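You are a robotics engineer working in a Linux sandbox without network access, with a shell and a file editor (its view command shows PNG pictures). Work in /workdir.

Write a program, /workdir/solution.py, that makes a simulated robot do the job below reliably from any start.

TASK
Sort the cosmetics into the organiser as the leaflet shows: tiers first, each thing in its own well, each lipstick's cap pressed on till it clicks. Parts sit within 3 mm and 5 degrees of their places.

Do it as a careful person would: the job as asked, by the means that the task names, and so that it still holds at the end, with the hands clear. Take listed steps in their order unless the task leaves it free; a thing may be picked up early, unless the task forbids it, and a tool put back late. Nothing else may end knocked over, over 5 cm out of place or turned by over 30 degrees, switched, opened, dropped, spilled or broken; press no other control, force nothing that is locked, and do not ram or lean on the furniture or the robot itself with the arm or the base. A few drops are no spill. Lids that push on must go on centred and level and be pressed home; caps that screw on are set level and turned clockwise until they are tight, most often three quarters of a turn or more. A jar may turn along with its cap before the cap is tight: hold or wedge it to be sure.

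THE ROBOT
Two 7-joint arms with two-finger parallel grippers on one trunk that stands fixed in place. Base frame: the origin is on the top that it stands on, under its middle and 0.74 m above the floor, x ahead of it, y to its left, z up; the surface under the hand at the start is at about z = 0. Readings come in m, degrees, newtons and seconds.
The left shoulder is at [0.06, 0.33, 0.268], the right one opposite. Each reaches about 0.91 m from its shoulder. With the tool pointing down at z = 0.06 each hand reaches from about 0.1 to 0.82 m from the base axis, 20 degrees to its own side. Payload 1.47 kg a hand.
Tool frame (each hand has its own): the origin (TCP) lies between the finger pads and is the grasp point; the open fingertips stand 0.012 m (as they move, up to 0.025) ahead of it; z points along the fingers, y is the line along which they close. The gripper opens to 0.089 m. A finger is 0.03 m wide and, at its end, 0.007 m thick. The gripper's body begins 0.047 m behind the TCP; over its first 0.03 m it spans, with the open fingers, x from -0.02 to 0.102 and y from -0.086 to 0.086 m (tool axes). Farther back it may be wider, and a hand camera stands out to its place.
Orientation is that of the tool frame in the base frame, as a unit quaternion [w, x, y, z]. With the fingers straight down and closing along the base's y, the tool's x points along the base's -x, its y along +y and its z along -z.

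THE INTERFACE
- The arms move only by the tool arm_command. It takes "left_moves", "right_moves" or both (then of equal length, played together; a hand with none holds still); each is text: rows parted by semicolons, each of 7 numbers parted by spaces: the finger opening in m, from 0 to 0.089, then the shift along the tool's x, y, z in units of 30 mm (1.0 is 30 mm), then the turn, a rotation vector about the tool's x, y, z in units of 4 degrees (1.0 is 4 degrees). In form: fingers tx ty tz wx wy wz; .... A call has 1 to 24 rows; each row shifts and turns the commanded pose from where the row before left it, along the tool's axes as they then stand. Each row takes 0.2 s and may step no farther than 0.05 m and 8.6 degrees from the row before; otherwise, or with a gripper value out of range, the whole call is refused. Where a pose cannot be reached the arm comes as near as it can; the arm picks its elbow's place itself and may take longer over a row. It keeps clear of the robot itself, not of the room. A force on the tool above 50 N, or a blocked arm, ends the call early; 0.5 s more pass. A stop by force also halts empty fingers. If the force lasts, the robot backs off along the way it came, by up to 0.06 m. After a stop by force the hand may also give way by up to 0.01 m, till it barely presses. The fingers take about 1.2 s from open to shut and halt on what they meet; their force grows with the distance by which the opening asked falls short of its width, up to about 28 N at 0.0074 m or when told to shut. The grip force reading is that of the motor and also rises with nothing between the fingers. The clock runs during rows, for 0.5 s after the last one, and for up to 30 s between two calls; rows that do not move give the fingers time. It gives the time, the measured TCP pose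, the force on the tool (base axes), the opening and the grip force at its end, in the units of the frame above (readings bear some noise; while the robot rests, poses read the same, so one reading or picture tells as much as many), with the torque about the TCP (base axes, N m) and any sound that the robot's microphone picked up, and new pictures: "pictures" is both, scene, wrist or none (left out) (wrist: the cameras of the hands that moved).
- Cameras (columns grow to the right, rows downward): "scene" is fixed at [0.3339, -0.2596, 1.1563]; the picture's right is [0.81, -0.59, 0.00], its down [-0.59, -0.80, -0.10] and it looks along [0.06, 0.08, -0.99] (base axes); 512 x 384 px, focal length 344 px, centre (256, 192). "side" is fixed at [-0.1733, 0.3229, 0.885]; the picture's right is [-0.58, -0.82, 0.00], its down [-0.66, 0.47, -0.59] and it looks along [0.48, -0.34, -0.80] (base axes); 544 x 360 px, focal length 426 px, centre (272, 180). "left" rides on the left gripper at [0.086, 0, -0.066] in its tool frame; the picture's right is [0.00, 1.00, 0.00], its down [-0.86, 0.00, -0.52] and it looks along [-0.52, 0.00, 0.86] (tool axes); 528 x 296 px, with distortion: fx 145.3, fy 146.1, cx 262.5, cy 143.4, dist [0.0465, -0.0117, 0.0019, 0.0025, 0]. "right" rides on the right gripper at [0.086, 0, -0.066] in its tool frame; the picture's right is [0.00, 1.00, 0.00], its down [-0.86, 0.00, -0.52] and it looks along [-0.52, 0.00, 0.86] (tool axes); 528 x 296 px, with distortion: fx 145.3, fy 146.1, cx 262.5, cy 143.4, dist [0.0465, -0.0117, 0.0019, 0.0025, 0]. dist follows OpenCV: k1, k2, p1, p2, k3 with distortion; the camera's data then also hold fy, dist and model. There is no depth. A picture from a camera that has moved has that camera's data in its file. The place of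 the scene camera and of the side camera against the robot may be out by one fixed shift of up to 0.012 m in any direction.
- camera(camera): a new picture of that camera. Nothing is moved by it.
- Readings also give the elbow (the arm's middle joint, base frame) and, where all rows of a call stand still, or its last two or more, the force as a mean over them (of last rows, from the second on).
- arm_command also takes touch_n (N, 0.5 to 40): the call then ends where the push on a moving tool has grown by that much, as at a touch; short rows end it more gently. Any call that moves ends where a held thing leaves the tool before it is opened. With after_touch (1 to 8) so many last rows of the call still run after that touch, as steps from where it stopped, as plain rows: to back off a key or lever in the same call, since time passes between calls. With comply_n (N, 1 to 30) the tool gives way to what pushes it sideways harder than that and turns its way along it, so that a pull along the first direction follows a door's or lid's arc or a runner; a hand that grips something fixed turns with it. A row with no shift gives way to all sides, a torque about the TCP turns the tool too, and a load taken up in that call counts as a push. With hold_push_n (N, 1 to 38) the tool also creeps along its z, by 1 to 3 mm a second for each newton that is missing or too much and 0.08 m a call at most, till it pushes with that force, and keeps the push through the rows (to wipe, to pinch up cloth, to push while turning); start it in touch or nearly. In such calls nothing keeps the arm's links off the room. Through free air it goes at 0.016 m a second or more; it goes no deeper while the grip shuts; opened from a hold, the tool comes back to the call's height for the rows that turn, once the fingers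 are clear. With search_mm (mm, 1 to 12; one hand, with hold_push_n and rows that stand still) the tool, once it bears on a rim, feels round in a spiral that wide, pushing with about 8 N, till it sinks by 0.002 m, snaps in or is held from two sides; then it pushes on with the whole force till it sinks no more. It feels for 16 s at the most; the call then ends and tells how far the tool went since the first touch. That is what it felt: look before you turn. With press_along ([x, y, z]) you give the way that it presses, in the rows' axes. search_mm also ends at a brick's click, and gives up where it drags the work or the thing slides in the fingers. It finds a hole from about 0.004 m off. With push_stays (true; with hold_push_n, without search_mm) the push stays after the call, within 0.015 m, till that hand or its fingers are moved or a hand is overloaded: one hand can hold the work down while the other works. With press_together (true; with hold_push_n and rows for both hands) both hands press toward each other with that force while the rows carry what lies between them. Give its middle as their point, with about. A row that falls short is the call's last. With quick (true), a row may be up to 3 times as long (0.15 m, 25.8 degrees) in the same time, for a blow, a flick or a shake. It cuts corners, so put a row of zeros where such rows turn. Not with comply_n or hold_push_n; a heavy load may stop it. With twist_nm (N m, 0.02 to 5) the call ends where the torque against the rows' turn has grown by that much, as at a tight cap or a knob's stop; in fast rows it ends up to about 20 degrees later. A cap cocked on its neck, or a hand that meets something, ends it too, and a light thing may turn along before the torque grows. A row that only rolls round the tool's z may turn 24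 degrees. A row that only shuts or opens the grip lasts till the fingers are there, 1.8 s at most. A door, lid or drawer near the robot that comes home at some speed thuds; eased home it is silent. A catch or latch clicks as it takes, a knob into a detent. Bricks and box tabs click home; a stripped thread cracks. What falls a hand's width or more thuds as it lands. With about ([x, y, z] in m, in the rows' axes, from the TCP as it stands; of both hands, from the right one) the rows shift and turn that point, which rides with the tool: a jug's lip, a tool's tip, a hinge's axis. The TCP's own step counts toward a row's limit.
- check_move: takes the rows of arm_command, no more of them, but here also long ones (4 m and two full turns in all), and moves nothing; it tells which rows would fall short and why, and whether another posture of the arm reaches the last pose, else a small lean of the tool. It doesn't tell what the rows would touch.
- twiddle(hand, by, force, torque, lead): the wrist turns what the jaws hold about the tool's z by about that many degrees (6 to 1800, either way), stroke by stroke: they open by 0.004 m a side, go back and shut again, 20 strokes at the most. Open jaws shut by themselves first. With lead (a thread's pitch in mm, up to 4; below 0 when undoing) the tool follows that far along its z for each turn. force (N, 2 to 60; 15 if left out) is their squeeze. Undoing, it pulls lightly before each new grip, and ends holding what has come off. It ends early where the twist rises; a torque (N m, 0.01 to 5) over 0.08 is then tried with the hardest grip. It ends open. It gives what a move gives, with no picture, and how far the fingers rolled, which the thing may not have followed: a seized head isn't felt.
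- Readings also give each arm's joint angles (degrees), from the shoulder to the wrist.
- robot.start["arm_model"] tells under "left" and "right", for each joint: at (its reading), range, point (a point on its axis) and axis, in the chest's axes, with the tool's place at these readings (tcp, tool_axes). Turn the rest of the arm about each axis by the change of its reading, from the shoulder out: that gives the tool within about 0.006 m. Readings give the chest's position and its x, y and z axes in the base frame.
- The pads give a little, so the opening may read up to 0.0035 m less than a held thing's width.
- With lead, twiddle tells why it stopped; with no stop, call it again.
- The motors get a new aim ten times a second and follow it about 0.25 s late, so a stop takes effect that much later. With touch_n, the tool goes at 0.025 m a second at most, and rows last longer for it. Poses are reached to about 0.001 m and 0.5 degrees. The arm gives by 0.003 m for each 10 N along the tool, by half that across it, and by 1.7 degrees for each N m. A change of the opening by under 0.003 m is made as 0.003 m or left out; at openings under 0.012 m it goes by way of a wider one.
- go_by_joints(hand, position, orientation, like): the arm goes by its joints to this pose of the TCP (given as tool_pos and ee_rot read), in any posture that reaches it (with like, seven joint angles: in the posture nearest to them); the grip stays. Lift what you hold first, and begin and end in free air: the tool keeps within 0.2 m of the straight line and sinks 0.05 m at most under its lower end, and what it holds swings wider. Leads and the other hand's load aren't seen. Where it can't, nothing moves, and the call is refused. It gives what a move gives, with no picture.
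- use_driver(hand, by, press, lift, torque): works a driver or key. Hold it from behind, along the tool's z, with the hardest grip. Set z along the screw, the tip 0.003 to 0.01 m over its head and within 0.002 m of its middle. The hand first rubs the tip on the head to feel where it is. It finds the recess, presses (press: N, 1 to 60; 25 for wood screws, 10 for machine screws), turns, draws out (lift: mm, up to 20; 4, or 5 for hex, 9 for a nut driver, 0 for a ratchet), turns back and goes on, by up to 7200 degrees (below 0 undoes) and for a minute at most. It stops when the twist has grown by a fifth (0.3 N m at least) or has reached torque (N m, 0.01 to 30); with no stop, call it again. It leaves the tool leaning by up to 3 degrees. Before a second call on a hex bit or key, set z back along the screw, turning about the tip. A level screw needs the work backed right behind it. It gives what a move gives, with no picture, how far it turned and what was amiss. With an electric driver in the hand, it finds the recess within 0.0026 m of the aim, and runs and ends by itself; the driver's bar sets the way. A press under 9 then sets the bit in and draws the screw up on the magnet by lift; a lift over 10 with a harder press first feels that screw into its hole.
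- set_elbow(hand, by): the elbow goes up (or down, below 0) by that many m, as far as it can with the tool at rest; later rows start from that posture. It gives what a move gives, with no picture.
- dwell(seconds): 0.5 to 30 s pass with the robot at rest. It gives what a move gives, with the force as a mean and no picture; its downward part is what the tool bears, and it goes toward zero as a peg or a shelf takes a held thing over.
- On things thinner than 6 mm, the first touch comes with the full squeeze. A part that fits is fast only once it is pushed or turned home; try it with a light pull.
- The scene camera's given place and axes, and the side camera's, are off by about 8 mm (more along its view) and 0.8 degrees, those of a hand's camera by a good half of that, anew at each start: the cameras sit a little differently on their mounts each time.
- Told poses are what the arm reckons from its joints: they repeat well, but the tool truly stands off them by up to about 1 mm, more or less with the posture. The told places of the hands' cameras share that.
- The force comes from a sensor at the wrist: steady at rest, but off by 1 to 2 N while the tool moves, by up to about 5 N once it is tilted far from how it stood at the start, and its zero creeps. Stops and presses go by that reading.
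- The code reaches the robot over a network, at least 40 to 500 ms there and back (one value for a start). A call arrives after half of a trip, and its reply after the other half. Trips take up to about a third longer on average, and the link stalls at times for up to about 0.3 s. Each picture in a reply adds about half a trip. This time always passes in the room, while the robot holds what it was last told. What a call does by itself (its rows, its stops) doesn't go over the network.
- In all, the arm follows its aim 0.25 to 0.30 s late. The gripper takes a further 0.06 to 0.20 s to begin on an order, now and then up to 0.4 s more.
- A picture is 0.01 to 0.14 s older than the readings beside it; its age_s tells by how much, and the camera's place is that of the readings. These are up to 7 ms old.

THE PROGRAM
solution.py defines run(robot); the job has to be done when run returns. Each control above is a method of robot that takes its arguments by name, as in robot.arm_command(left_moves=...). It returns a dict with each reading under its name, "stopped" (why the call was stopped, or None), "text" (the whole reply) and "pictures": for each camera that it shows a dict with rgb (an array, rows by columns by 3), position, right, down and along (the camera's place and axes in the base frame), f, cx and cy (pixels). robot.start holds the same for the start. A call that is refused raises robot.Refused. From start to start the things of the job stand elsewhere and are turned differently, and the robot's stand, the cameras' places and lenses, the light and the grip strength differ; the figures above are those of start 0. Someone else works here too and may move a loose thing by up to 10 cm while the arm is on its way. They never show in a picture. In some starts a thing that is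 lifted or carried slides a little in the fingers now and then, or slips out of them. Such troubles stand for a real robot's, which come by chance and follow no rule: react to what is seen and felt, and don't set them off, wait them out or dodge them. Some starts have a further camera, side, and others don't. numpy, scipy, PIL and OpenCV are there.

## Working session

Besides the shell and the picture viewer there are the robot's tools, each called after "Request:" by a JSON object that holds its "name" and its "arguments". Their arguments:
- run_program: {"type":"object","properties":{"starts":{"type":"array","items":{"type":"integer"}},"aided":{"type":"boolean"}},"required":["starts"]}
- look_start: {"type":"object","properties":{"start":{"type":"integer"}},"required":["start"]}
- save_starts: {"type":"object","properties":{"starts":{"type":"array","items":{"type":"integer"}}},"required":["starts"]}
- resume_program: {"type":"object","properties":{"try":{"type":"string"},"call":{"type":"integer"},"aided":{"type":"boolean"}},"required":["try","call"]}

Start 0 reads:
clock: 0.0
left_tool_pos: [0.3641, 0.1436, 0.3431]
left_ee_rot: [0.0, 0.0, 1.0, 0.0]
left_ft_force: [0.0, 0.0, 0.0]
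left_ft_torque: [0.0, 0.0, 0.0]
left_gripper_width: 0.0888
left_grasp_force: 0.0
left_joint angles: [61.4, -26.1, -23.2, 120.8, -10.0, 83.6, -138.5]
left_elbow: [0.0371, 0.415, 0.5519]
right_tool_pos: [0.3601, -0.1543, 0.3152]
right_ee_rot: [0.0, -0.001, 1.0, 0.0]
right_ft_force: [0.0, 0.0, 0.0]
right_ft_torque: [0.0, 0.0, 0.0]
right_gripper_width: 0.0888
right_grasp_force: 0.1
right_joint angles: [61.7, -28.8, -24.6, 126.9, -11.7, 79.8, -138.1]
right_elbow: [0.032, -0.4281, 0.5481]
chest position: [0.0001, -0.0, 0.268]
chest axes: [[1.0, 0.0004, 0.0], [-0.0004, 1.0, 0.0], [0.0, 0.0, 1.0]]
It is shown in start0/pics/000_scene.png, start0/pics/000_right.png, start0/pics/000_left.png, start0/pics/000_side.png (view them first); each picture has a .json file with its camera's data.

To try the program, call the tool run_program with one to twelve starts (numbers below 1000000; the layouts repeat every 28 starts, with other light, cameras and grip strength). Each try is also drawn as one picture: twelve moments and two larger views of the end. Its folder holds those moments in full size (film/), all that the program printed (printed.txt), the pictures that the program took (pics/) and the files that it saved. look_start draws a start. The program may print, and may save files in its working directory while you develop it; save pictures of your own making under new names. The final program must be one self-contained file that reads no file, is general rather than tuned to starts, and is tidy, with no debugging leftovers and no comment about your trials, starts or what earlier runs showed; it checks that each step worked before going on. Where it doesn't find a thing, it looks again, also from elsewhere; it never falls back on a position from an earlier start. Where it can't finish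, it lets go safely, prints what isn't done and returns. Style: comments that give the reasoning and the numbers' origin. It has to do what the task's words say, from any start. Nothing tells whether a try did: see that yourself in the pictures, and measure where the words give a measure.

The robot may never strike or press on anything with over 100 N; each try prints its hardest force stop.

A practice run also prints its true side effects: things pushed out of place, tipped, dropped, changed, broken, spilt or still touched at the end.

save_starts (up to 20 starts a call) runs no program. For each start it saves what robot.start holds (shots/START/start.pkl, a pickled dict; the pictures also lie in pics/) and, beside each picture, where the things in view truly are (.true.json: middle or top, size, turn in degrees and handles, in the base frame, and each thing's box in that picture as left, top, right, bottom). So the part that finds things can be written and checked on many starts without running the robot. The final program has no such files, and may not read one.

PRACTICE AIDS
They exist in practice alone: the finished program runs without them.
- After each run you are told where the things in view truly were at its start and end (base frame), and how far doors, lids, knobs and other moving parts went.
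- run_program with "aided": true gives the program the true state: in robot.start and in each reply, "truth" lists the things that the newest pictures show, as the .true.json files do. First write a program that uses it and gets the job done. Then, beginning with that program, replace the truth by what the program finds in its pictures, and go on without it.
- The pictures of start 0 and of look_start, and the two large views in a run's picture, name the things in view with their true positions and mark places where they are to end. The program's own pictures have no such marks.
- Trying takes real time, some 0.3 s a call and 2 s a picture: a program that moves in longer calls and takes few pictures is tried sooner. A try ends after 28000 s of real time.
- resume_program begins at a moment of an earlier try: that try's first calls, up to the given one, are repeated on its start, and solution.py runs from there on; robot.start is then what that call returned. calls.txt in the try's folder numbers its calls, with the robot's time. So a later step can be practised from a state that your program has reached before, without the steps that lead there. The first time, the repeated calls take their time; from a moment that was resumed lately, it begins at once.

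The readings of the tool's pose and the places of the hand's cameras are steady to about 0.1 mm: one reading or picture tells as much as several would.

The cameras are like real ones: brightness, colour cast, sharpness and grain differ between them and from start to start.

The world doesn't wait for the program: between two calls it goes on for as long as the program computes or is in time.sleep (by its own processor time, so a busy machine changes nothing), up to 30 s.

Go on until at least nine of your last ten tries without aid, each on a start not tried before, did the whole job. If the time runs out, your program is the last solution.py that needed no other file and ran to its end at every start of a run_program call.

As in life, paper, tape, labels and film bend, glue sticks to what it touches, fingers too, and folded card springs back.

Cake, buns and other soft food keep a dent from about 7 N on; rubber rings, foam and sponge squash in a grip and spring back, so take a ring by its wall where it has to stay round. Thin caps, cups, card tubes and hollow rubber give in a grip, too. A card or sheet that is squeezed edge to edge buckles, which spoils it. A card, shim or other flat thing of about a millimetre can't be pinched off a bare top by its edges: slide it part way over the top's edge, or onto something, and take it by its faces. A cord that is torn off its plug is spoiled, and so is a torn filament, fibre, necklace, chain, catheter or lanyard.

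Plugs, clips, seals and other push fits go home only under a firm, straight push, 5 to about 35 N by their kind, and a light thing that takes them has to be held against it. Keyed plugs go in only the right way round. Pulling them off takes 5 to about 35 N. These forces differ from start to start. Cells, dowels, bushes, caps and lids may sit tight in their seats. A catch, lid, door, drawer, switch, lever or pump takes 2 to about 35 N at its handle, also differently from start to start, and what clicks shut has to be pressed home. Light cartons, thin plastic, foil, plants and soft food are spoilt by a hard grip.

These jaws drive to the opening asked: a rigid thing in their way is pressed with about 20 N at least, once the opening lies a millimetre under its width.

```bash
cd /workdir; ls -laR . | head -50; cat start0/pics/*.json; nproc; free -g; python3 -V; pip list 2>/dev/null
```

```text
.:
total 16
drwxr-xr-x  4 agent agent 4096 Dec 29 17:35 .
drwxr-xr-x 22 root  root  4096 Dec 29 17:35 ..
drwxr-xr-x  2 agent agent 4096 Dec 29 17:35 pics
drwxr-xr-x  3 agent agent 4096 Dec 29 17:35 start0

./pics:
total 8
drwxr-xr-x 2 agent agent 4096 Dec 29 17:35 .
drwxr-xr-x 4 agent agent 4096 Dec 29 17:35 ..

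./start0:
total 12
drwxr-xr-x 3 agent agent 4096 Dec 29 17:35 .
drwxr-xr-x 4 agent agent 4096 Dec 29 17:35 ..
drwxr-xr-x 2 agent agent 4096 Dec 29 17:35 pics

./start0/pics:
total 1168
drwxr-xr-x 2 agent agent   4096 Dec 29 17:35 .
drwxr-xr-x 3 agent agent   4096 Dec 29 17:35 ..
-rw-r--r-- 1 agent agent    268 Jan  1  1970 000_left.json
-rw-r--r-- 1 agent agent 255652 Jan  1  1970 000_left.png
-rw-r--r-- 1 agent agent    274 Jan  1  1970 000_right.json
-rw-r--r-- 1 agent agent 267132 Jan  1  1970 000_right.png
-rw-r--r-- 1 agent agent    199 Jan  1  1970 000_scene.json
-rw-r--r-- 1 agent agent 337387 Jan  1  1970 000_scene.png
-rw-r--r-- 1 agent agent    198 Jan  1  1970 000_side.json
-rw-r--r-- 1 agent agent 301190 Jan  1  1970 000_side.png
{"position": [0.2782, 0.1442, 0.4086], "right": [-0.0013, 1.0, -0.0008], "down": [0.856, 0.0015, 0.517], "along": [0.517, -0.0, -0.856], "f": 145.3, "cx": 262.5, "cy": 143.4, "fy": 146.1, "dist": [0.0465, -0.0117, 0.0019, 0.0025, 0], "model": "radial", "age_s": 0.039}{"position": [0.2732, -0.1542, 0.3818], "right": [-0.0019, 1.0, 0.0002], "down": [0.8562, 0.0016, 0.5167], "along": [0.5167, 0.0012, -0.8562], "f": 145.3, "cx": 262.5, "cy": 143.4, "fy": 146.1, "dist": [0.0465, -0.0117, 0.0019, 0.0025, 0], "model": "radial", "age_s": 0.035}{"position": [0.3339, -0.2596, 1.1563], "right": [0.8083, -0.5888, 0.0], "down": [-0.5856, -0.8038, -0.1047], "along": [0.0617, 0.0846, -0.9945], "f": 344.5, "cx": 256.0, "cy": 192.0, "age_s": 0.033}{"position": [-0.1733, 0.3229, 0.885], "right": [-0.5788, -0.8154, 0.0], "down": [-0.6555, 0.4653, -0.5948], "along": [0.485, -0.3443, -0.8039], "f": 425.9, "cx": 272.0, "cy": 180.0, "age_s": 0.055}2
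               total        used        free      shared  buff/cache   available
Mem:               3           0           3           0           0           3
Swap:              0           0           0
Python 3.13.15
```

View /workdir/start0/pics/000_scene.png

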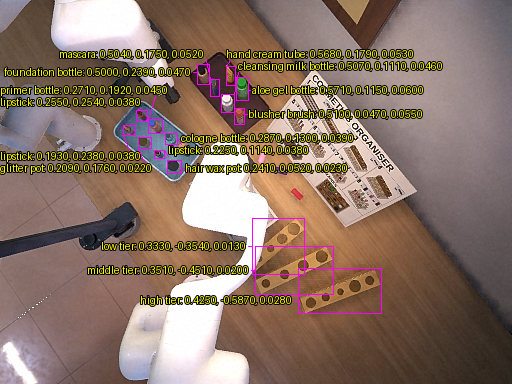

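View /workdir/start0/pics/000_right.png

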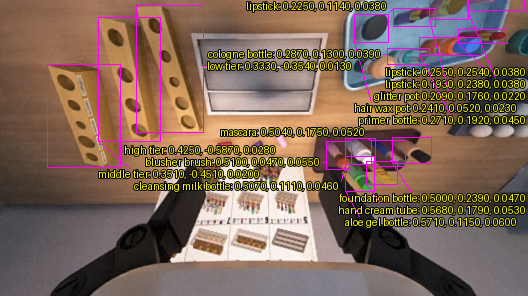

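View /workdir/start0/pics/000_left.png

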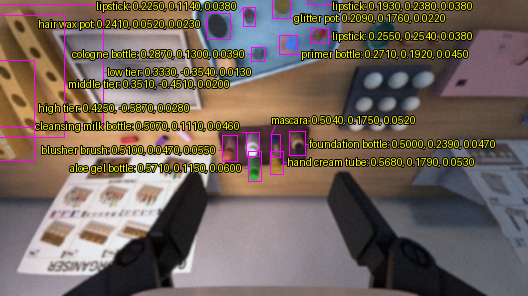

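View /workdir/start0/pics/000_side.png

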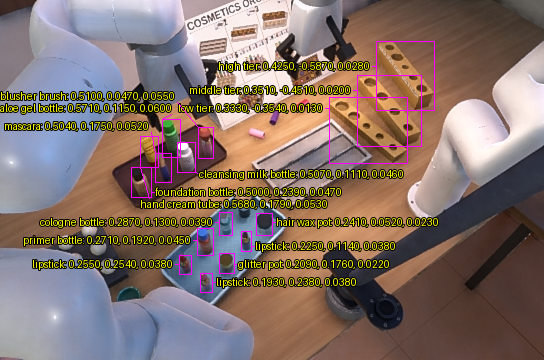

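Request:
{"name": "save_starts", "arguments": {"starts": [0,1,2,3,4,5,6,7,8,9,10,11,12,13,14,15,16,17,18,19]}}

```text
shots/0: start.pkl, pics/000_scene.true.json, pics/000_right.true.json, pics/000_left.true.json, pics/000_side.true.json
shots/1: start.pkl, pics/000_scene.true.json, pics/000_right.true.json, pics/000_left.true.json, pics/000_side.true.json
shots/2: start.pkl, pics/000_scene.true.json, pics/000_right.true.json, pics/000_left.true.json, pics/000_side.true.json
shots/3: start.pkl, pics/000_scene.true.json, pics/000_right.true.json, pics/000_left.true.json, pics/000_side.true.json
shots/4: start.pkl, pics/000_scene.true.json, pics/000_right.true.json, pics/000_left.true.json, pics/000_side.true.json
shots/5: start.pkl, pics/000_scene.true.json, pics/000_right.true.json, pics/000_left.true.json, pics/000_side.true.json
shots/6: start.pkl, pics/000_scene.true.json, pics/000_right.true.json, pics/000_left.true.json, pics/000_side.true.json
shots/7: start.pkl, pics/000_scene.true.json, pics/000_right.true.json, pics/000_left.true.json, pics/000_side.true.json
shots/8: start.pkl, pics/000_scene.true.json, pics/000_right.true.json, pics/000_left.true.json, pics/000_side.true.json
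shots/9: start.pkl, pics/000_scene.true.json, pics/000_right.true.json, pics/000_left.true.json, pics/000_side.true.json
shots/10: start.pkl, pics/000_scene.true.json, pics/000_right.true.json, pics/000_left.true.json, pics/000_side.true.json
shots/11: start.pkl, pics/000_scene.true.json, pics/000_right.true.json, pics/000_left.true.json, pics/000_side.true.json
shots/12: start.pkl, pics/000_scene.true.json, pics/000_right.true.json, pics/000_left.true.json, pics/000_side.true.json
shots/13: start.pkl, pics/000_scene.true.json, pics/000_right.true.json, pics/000_left.true.json, pics/000_side.true.json
shots/14: start.pkl, pics/000_scene.true.json, pics/000_right.true.json, pics/000_left.true.json, pics/000_side.true.json
shots/15: start.pkl, pics/000_scene.true.json, pics/000_right.true.json, pics/000_left.true.json, pics/000_side.true.json
shots/16: start.pkl, pics/000_scene.true.json, pics/000_right.true.json, pics/000_left.true.json, pics/000_side.true.json
shots/17: start.pkl, pics/000_scene.true.json, pics/000_right.true.json, pics/000_left.true.json, pics/000_side.true.json
shots/18: start.pkl, pics/000_scene.true.json, pics/000_right.true.json, pics/000_left.true.json, pics/000_side.true.json
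shots/19: start.pkl, pics/000_scene.true.json, pics/000_right.true.json, pics/000_left.true.json, pics/000_side.true.json
```

Request:
{"name": "save_starts", "arguments": {"starts": [20,21,22,23,24,25,26,27]}}

```text
shots/20: start.pkl, pics/000_scene.true.json, pics/000_right.true.json, pics/000_left.true.json, pics/000_side.true.json
shots/21: start.pkl, pics/000_scene.true.json, pics/000_right.true.json, pics/000_left.true.json, pics/000_side.true.json
shots/22: start.pkl, pics/000_scene.true.json, pics/000_right.true.json, pics/000_left.true.json, pics/000_side.true.json
shots/23: start.pkl, pics/000_scene.true.json, pics/000_right.true.json, pics/000_left.true.json, pics/000_side.true.json
shots/24: start.pkl, pics/000_scene.true.json, pics/000_right.true.json, pics/000_left.true.json, pics/000_side.true.json
shots/25: start.pkl, pics/000_scene.true.json, pics/000_right.true.json, pics/000_left.true.json, pics/000_side.true.json
shots/26: start.pkl, pics/000_scene.true.json, pics/000_right.true.json, pics/000_left.true.json, pics/000_side.true.json
shots/27: start.pkl, pics/000_scene.true.json, pics/000_right.true.json, pics/000_left.true.json, pics/000_side.true.json
```

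```bash
cd /workdir; mkdir -p tmp; cat > tools_m.py <<'E'
import cv2,numpy as np,sys,glob
def montage(files,out,cols=2,scale=1.0):
    ims=[cv2.imread(f) if isinstance(f,str) else f for f in files]
    ims=[cv2.resize(i,None,fx=scale,fy=scale,interpolation=cv2.INTER_CUBIC) for i in ims]
    h=max(i.shape[0] for i in ims);w=max(i.shape[1] for i in ims)
    rows=(len(ims)+cols-1)//cols
    M=np.zeros((rows*h,cols*w,3),np.uint8)
    for k,i in enumerate(ims):
        M[k//cols*h:k//cols*h+i.shape[0],k%cols*w:k%cols*w+i.shape[1]]=i
    cv2.imwrite(out,M)
if __name__=='__main__':
    montage(sys.argv[4:],sys.argv[1],int(sys.argv[2]),float(sys.argv[3]))
E
python3 tools_m.py tmp/a.png 2 1.8 shots/0/pics/000_{scene,side,right,left}.png
python3 - <<'E'
import json,glob
for s in range(28):
    th={}
    for f in glob.glob(f'/workdir/shots/{s}/pics/*.true.json'):
        for t in json.load(open(f))['things']:
            th[(t['name'],tuple(t['centre']))]=t
    if s<5:
        print('---',s)
        for k,t in sorted(th.items()): print(t['name'],t['centre'],t['size'],t['yaw'],t['tilt'],t['foot_top_z'],{a:b for a,b in t.items() if a not in('name','centre','size','yaw','tilt','foot_top_z','box')})
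E
```

```text
--- 0
aloe gel bottle [0.571, 0.115, 0.06] [0.035, 0.035, 0.112] -87.0 0 [0.004, 0.116] {}
blusher brush [0.51, 0.047, 0.055] [0.031, 0.031, 0.102] -87.0 0 [0.004, 0.106] {}
cleansing milk bottle [0.507, 0.111, 0.046] [0.036, 0.036, 0.084] -87.0 0 [0.004, 0.088] {}
cologne bottle [0.287, 0.13, 0.039] [0.025, 0.025, 0.072] -75.0 0 [0.003, 0.075] {}
foundation bottle [0.5, 0.239, 0.047] [0.032, 0.032, 0.086] -87.0 0 [0.004, 0.09] {}
glitter pot [0.209, 0.176, 0.022] [0.031, 0.031, 0.037] -75.0 0 [0.003, 0.04] {}
hair wax pot [0.241, 0.052, 0.023] [0.037, 0.037, 0.04] -75.0 0 [0.003, 0.043] {}
hand cream tube [0.568, 0.179, 0.053] [0.034, 0.026, 0.098] -87.0 0 [0.004, 0.102] {}
high tier [0.425, -0.587, 0.028] [0.25, 0.046, 0.055] 163.0 0 [0.0, 0.055] {}
lipstick [0.193, 0.238, 0.038] [0.021, 0.021, 0.07] -75.0 0 [0.003, 0.073] {}
lipstick [0.225, 0.114, 0.038] [0.021, 0.021, 0.07] -75.0 0 [0.003, 0.073] {}
lipstick [0.255, 0.254, 0.038] [0.021, 0.021, 0.07] -75.0 0 [0.003, 0.073] {}
low tier [0.333, -0.354, 0.013] [0.25, 0.046, 0.025] 3.0 0 [0.0, 0.025] {}
mascara [0.504, 0.175, 0.052] [0.019, 0.019, 0.096] -87.0 0 [0.004, 0.1] {}
middle tier [0.351, -0.451, 0.02] [0.25, 0.046, 0.04] -12.0 0 [0.0, 0.04] {}
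primer bottle [0.271, 0.192, 0.045] [0.028, 0.028, 0.084] -75.0 0 [0.003, 0.087] {}
--- 1
aloe gel bottle [0.529, 0.224, 0.06] [0.035, 0.035, 0.112] -85.0 0 [0.004, 0.116] {}
blusher brush [0.471, 0.154, 0.055] [0.031, 0.031, 0.102] -85.0 0 [0.004, 0.106] {}
cleansing milk bottle [0.465, 0.218, 0.046] [0.036, 0.036, 0.084] -85.0 0 [0.004, 0.088] {}
cologne bottle [0.291, 0.25, 0.039] [0.025, 0.025, 0.072] -104.0 0 [0.003, 0.075] {}
foundation bottle [0.453, 0.345, 0.047] [0.032, 0.032, 0.086] -85.0 0 [0.004, 0.09] {}
glitter pot [0.244, 0.328, 0.022] [0.031, 0.031, 0.037] -104.0 0 [0.003, 0.04] {}
hair wax pot [0.213, 0.204, 0.023] [0.037, 0.037, 0.04] -104.0 0 [0.003, 0.043] {}
hand cream tube [0.523, 0.288, 0.053] [0.034, 0.026, 0.098] -85.0 0 [0.004, 0.102] {}
high tier [0.404, -0.426, 0.028] [0.25, 0.046, 0.055] 164.0 0 [0.0, 0.055] {}
lipstick [0.229, 0.266, 0.038] [0.021, 0.021, 0.07] -104.0 0 [0.003, 0.073] {}
lipstick [0.26, 0.39, 0.038] [0.021, 0.021, 0.07] -104.0 0 [0.003, 0.073] {}
lipstick [0.322, 0.375, 0.038] [0.021, 0.021, 0.07] -104.0 0 [0.003, 0.073] {}
low tier [0.376, -0.259, 0.013] [0.25, 0.046, 0.025] 0.0 0 [0.0, 0.025] {}
mascara [0.459, 0.282, 0.052] [0.019, 0.019, 0.096] -85.0 0 [0.004, 0.1] {}
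middle tier [0.381, -0.324, 0.02] [0.25, 0.046, 0.04] 1.0 0 [0.0, 0.04] {}
primer bottle [0.307, 0.312, 0.045] [0.028, 0.028, 0.084] -104.0 0 [0.003, 0.087] {}
--- 2
aloe gel bottle [0.593, 0.044, 0.06] [0.035, 0.035, 0.112] -70.0 0 [0.004, 0.116] {}
blusher brush [0.554, -0.038, 0.055] [0.031, 0.031, 0.102] -70.0 0 [0.004, 0.106] {}
cleansing milk bottle [0.532, 0.022, 0.046] [0.036, 0.036, 0.084] -70.0 0 [0.004, 0.088] {}
cologne bottle [0.273, 0.056, 0.039] [0.025, 0.025, 0.072] -66.0 0 [0.003, 0.075] {}
foundation bottle [0.489, 0.142, 0.047] [0.032, 0.032, 0.086] -70.0 0 [0.004, 0.09] {}
glitter pot [0.189, 0.087, 0.022] [0.031, 0.031, 0.037] -66.0 0 [0.003, 0.04] {}
hair wax pot [0.242, -0.029, 0.023] [0.037, 0.037, 0.04] -66.0 0 [0.003, 0.043] {}
hand cream tube [0.571, 0.104, 0.053] [0.034, 0.026, 0.098] -70.0 0 [0.004, 0.102] {}
high tier [0.286, -0.729, 0.028] [0.25, 0.046, 0.055] -17.0 0 [0.0, 0.055] {}
lipstick [0.162, 0.146, 0.038] [0.021, 0.021, 0.07] -66.0 0 [0.003, 0.073] {}
lipstick [0.215, 0.029, 0.038] [0.021, 0.021, 0.07] -66.0 0 [0.003, 0.073] {}
lipstick [0.22, 0.172, 0.038] [0.021, 0.021, 0.07] -66.0 0 [0.003, 0.073] {}
low tier [0.367, -0.459, 0.013] [0.25, 0.046, 0.025] -5.0 0 [0.0, 0.025] {}
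mascara [0.511, 0.082, 0.052] [0.019, 0.019, 0.096] -70.0 0 [0.004, 0.1] {}
middle tier [0.374, -0.577, 0.02] [0.25, 0.046, 0.04] 13.0 0 [0.0, 0.04] {}
primer bottle [0.247, 0.114, 0.045] [0.028, 0.028, 0.084] -66.0 0 [0.003, 0.087] {}
--- 3
aloe gel bottle [0.518, 0.166, 0.06] [0.035, 0.035, 0.112] -90.0 0 [0.004, 0.116] {}
blusher brush [0.454, 0.102, 0.055] [0.031, 0.031, 0.102] -90.0 0 [0.004, 0.106] {}
cleansing milk bottle [0.454, 0.166, 0.046] [0.036, 0.036, 0.084] -90.0 0 [0.004, 0.088] {}
cologne bottle [0.259, 0.124, 0.039] [0.025, 0.025, 0.072] -78.0 0 [0.003, 0.075] {}
foundation bottle [0.454, 0.294, 0.047] [0.032, 0.032, 0.086] -90.0 0 [0.004, 0.09] {}
glitter pot [0.183, 0.173, 0.022] [0.031, 0.031, 0.037] -78.0 0 [0.003, 0.04] {}
hair wax pot [0.21, 0.048, 0.023] [0.037, 0.037, 0.04] -78.0 0 [0.003, 0.043] {}
hand cream tube [0.518, 0.23, 0.053] [0.034, 0.026, 0.098] -90.0 0 [0.004, 0.102] {}
high tier [0.418, -0.566, 0.028] [0.25, 0.046, 0.055] -158.0 0 [0.0, 0.055] {}
lipstick [0.17, 0.236, 0.038] [0.021, 0.021, 0.07] -78.0 0 [0.003, 0.073] {}
lipstick [0.197, 0.111, 0.038] [0.021, 0.021, 0.07] -78.0 0 [0.003, 0.073] {}
lipstick [0.233, 0.249, 0.038] [0.021, 0.021, 0.07] -78.0 0 [0.003, 0.073] {}
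low tier [0.385, -0.366, 0.013] [0.25, 0.046, 0.025] 6.0 0 [0.0, 0.025] {}
mascara [0.454, 0.23, 0.052] [0.019, 0.019, 0.096] -90.0 0 [0.004, 0.1] {}
middle tier [0.302, -0.449, 0.02] [0.25, 0.046, 0.04] 3.0 0 [0.0, 0.04] {}
primer bottle [0.246, 0.186, 0.045] [0.028, 0.028, 0.084] -78.0 0 [0.003, 0.087] {}
--- 4
aloe gel bottle [0.553, 0.034, 0.06] [0.035, 0.035, 0.112] -76.0 0 [0.004, 0.116] {}
blusher brush [0.507, -0.044, 0.055] [0.031, 0.031, 0.102] -76.0 0 [0.004, 0.106] {}
cleansing milk bottle [0.491, 0.018, 0.046] [0.036, 0.036, 0.084] -76.0 0 [0.004, 0.088] {}
cologne bottle [0.234, 0.02, 0.039] [0.025, 0.025, 0.072] -107.0 0 [0.003, 0.075] {}
foundation bottle [0.459, 0.142, 0.047] [0.032, 0.032, 0.086] -76.0 0 [0.004, 0.09] {}
glitter pot [0.191, 0.1, 0.022] [0.031, 0.031, 0.037] -107.0 0 [0.003, 0.04] {}
hair wax pot [0.154, -0.023, 0.023] [0.037, 0.037, 0.04] -107.0 0 [0.003, 0.043] {}
hand cream tube [0.537, 0.096, 0.053] [0.034, 0.026, 0.098] -76.0 0 [0.004, 0.102] {}
high tier [0.328, -0.685, 0.028] [0.25, 0.046, 0.055] -177.0 0 [0.0, 0.055] {}
lipstick [0.173, 0.039, 0.038] [0.021, 0.021, 0.07] -107.0 0 [0.003, 0.073] {}
lipstick [0.21, 0.161, 0.038] [0.021, 0.021, 0.07] -107.0 0 [0.003, 0.073] {}
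lipstick [0.271, 0.142, 0.038] [0.021, 0.021, 0.07] -107.0 0 [0.003, 0.073] {}
low tier [0.413, -0.478, 0.013] [0.25, 0.046, 0.025] -2.0 0 [0.0, 0.025] {}
mascara [0.475, 0.08, 0.052] [0.019, 0.019, 0.096] -76.0 0 [0.004, 0.1] {}
middle tier [0.412, -0.569, 0.02] [0.25, 0.046, 0.04] 12.0 0 [0.0, 0.04] {}
primer bottle [0.253, 0.081, 0.045] [0.028, 0.028, 0.084] -107.0 0 [0.003, 0.087] {}
```

View /workdir/tmp/a.png

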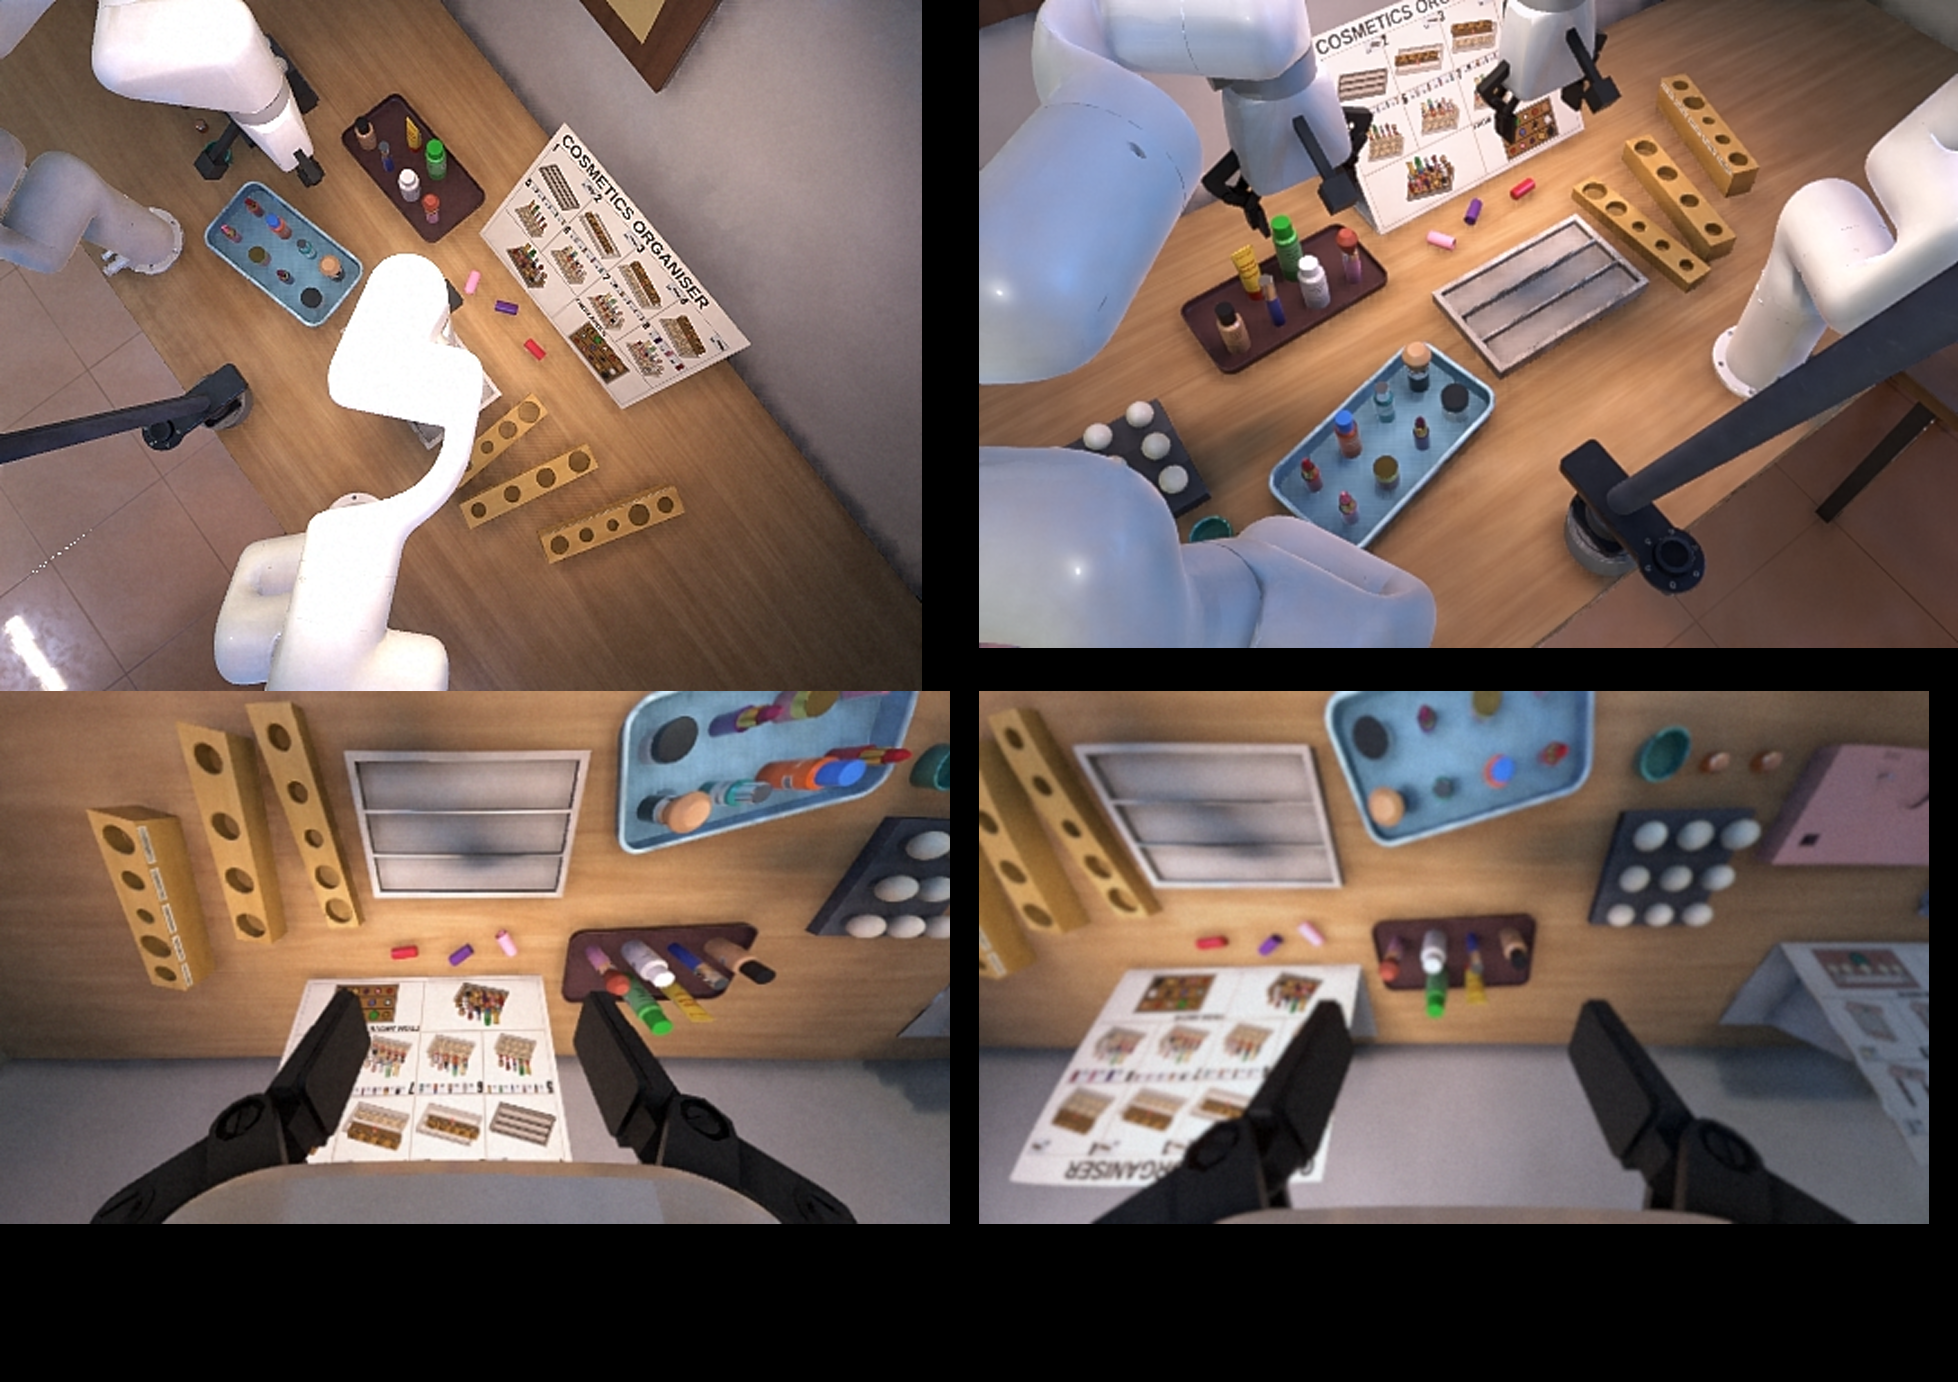

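```bash
cd /workdir; python3 tools_m.py tmp/a.png 4 0.95 shots/{1,2,3,4,5,6,7,8,9,10,11,12}/pics/000_scene.png;  python3 tools_m.py tmp/b.png 4 0.95 shots/{13,14,15,16,17,18,19,20,21,22,23,24,25,26,27}/pics/000_right.png
python3 - <<'E'
import json,glob,collections
S=collections.defaultdict(set)
for s in range(28):
    th={}
    for f in glob.glob(f'/workdir/shots/{s}/pics/*.true.json'):
        for t in json.load(open(f))['things']:
            th[(t['name'],tuple(t['centre']))]=t
    for t in th.values(): S[t['name']].add((tuple(t['size']),tuple(t['foot_top_z'])))
    g=lambda n:[(t['centre'][:2],t['yaw']) for t in th.values() if t['name']==n]
    print(s,len(th),g('low tier'),g('middle tier'),g('high tier'),g('glitter pot'),g('mascara'))
for k,v in S.items(): print(k,v)
E
```

```text
0 16 [([0.333, -0.354], 3.0)] [([0.351, -0.451], -12.0)] [([0.425, -0.587], 163.0)] [([0.209, 0.176], -75.0)] [([0.504, 0.175], -87.0)]
1 16 [([0.376, -0.259], 0.0)] [([0.381, -0.324], 1.0)] [([0.404, -0.426], 164.0)] [([0.244, 0.328], -104.0)] [([0.459, 0.282], -85.0)]
2 16 [([0.367, -0.459], -5.0)] [([0.374, -0.577], 13.0)] [([0.286, -0.729], -17.0)] [([0.189, 0.087], -66.0)] [([0.511, 0.082], -70.0)]
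3 16 [([0.385, -0.366], 6.0)] [([0.302, -0.449], 3.0)] [([0.418, -0.566], -158.0)] [([0.183, 0.173], -78.0)] [([0.454, 0.23], -90.0)]
4 16 [([0.413, -0.478], -2.0)] [([0.412, -0.569], 12.0)] [([0.328, -0.685], -177.0)] [([0.191, 0.1], -107.0)] [([0.475, 0.08], -76.0)]
5 16 [([0.37, -0.202], 0.0)] [([0.399, -0.275], -5.0)] [([0.47, -0.412], 171.0)] [([0.281, 0.356], -97.0)] [([0.491, 0.328], -88.0)]
6 16 [([0.361, -0.363], 7.0)] [([0.246, -0.452], 2.0)] [([0.348, -0.586], 154.0)] [([0.267, 0.214], -88.0)] [([0.521, 0.186], -76.0)]
7 16 [([0.265, -0.197], 2.0)] [([0.304, -0.322], 5.0)] [([0.432, -0.418], -3.0)] [([0.228, 0.358], -86.0)] [([0.503, 0.36], -85.0)]
8 16 [([0.27, -0.352], 0.0)] [([0.292, -0.434], 10.0)] [([0.338, -0.566], -155.0)] [([0.17, 0.183], -86.0)] [([0.365, 0.219], -91.0)]
9 16 [([0.374, -0.263], 6.0)] [([0.364, -0.342], 1.0)] [([0.404, -0.44], -165.0)] [([0.226, 0.283], -96.0)] [([0.494, 0.324], -96.0)]
10 16 [([0.387, -0.251], 3.0)] [([0.361, -0.329], -3.0)] [([0.449, -0.445], -157.0)] [([0.284, 0.273], -86.0)] [([0.467, 0.286], -88.0)]
11 16 [([0.27, -0.302], 0.0)] [([0.289, -0.385], 9.0)] [([0.213, -0.521], 21.0)] [([0.197, 0.256], -89.0)] [([0.403, 0.233], -78.0)]
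12 16 [([0.272, -0.238], 179.0)] [([0.359, -0.366], 11.0)] [([0.323, -0.542], -135.0)] [([0.217, 0.273], -82.0)] [([0.468, 0.316], -91.0)]
13 16 [([0.361, -0.448], -3.0)] [([0.36, -0.54], 11.0)] [([0.327, -0.66], -166.0)] [([0.156, 0.067], -69.0)] [([0.46, 0.082], -90.0)]
14 16 [([0.27, -0.148], -5.0)] [([0.19, -0.222], 0.0)] [([0.407, -0.354], 8.0)] [([0.244, 0.43], -99.0)] [([0.434, 0.385], -84.0)]
15 16 [([0.37, -0.452], 0.0)] [([0.346, -0.528], 0.0)] [([0.321, -0.687], 149.0)] [([0.157, 0.1], -100.0)] [([0.461, 0.078], -94.0)]
16 16 [([0.323, -0.352], 2.0)] [([0.281, -0.432], -1.0)] [([0.402, -0.531], -4.0)] [([0.223, 0.192], -90.0)] [([0.46, 0.182], -90.0)]
17 16 [([0.367, -0.297], 3.0)] [([0.376, -0.388], 10.0)] [([0.343, -0.5], 173.0)] [([0.223, 0.225], -76.0)] [([0.501, 0.271], -96.0)]
18 16 [([0.37, -0.452], 0.0)] [([0.373, -0.519], -1.0)] [([0.3, -0.601], 2.0)] [([0.189, 0.089], -106.0)] [([0.449, 0.085], -92.0)]
19 16 [([0.36, -0.254], -3.0)] [([0.298, -0.333], -4.0)] [([0.297, -0.448], -14.0)] [([0.225, 0.324], -106.0)] [([0.454, 0.266], -90.0)]
20 16 [([0.325, -0.262], 1.0)] [([0.298, -0.327], 179.0)] [([0.364, -0.454], 150.0)] [([0.227, 0.287], -99.0)] [([0.484, 0.336], -103.0)]
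21 16 [([0.339, -0.393], -4.0)] [([0.193, -0.477], -3.0)] [([0.254, -0.614], -171.0)] [([0.228, 0.149], -92.0)] [([0.412, 0.162], -90.0)]
22 16 [([0.38, -0.442], 4.0)] [([0.269, -0.551], 4.0)] [([0.312, -0.713], -142.0)] [([0.159, 0.09], -75.0)] [([0.498, 0.122], -95.0)]
23 16 [([0.407, -0.54], 1.0)] [([0.355, -0.635], 5.0)] [([0.336, -0.72], -2.0)] [([0.174, 0.009], -115.0)] [([0.497, 0.022], -106.0)]
24 16 [([0.281, -0.204], 180.0)] [([0.318, -0.279], -5.0)] [([0.362, -0.398], 162.0)] [([0.227, 0.334], -72.0)] [([0.492, 0.374], -97.0)]
25 16 [([0.326, -0.341], 0.0)] [([0.355, -0.413], 3.0)] [([0.4, -0.518], -10.0)] [([0.199, 0.199], -82.0)] [([0.448, 0.223], -91.0)]
26 16 [([0.39, -0.335], 179.0)] [([0.3, -0.468], 8.0)] [([0.412, -0.576], -11.0)] [([0.198, 0.167], -74.0)] [([0.46, 0.182], -90.0)]
27 16 [([0.299, -0.288], 1.0)] [([0.32, -0.367], 1.0)] [([0.426, -0.513], -36.0)] [([0.208, 0.219], -68.0)] [([0.433, 0.266], -88.0)]
low tier {((0.25, 0.046, 0.025), (0.0, 0.025))}
lipstick {((0.021, 0.021, 0.07), (0.003, 0.073))}
glitter pot {((0.031, 0.031, 0.037), (0.003, 0.04))}
hair wax pot {((0.037, 0.037, 0.04), (0.003, 0.043))}
middle tier {((0.25, 0.046, 0.04), (0.0, 0.04))}
cologne bottle {((0.025, 0.025, 0.072), (0.003, 0.075))}
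primer bottle {((0.028, 0.028, 0.084), (0.003, 0.087))}
foundation bottle {((0.032, 0.032, 0.086), (0.004, 0.09))}
cleansing milk bottle {((0.036, 0.036, 0.084), (0.004, 0.088))}
high tier {((0.25, 0.046, 0.055), (0.0, 0.055))}
hand cream tube {((0.034, 0.026, 0.098), (0.004, 0.102))}
aloe gel bottle {((0.035, 0.035, 0.112), (0.004, 0.116))}
mascara {((0.019, 0.019, 0.096), (0.004, 0.1))}
blusher brush {((0.031, 0.031, 0.102), (0.004, 0.106))}
```

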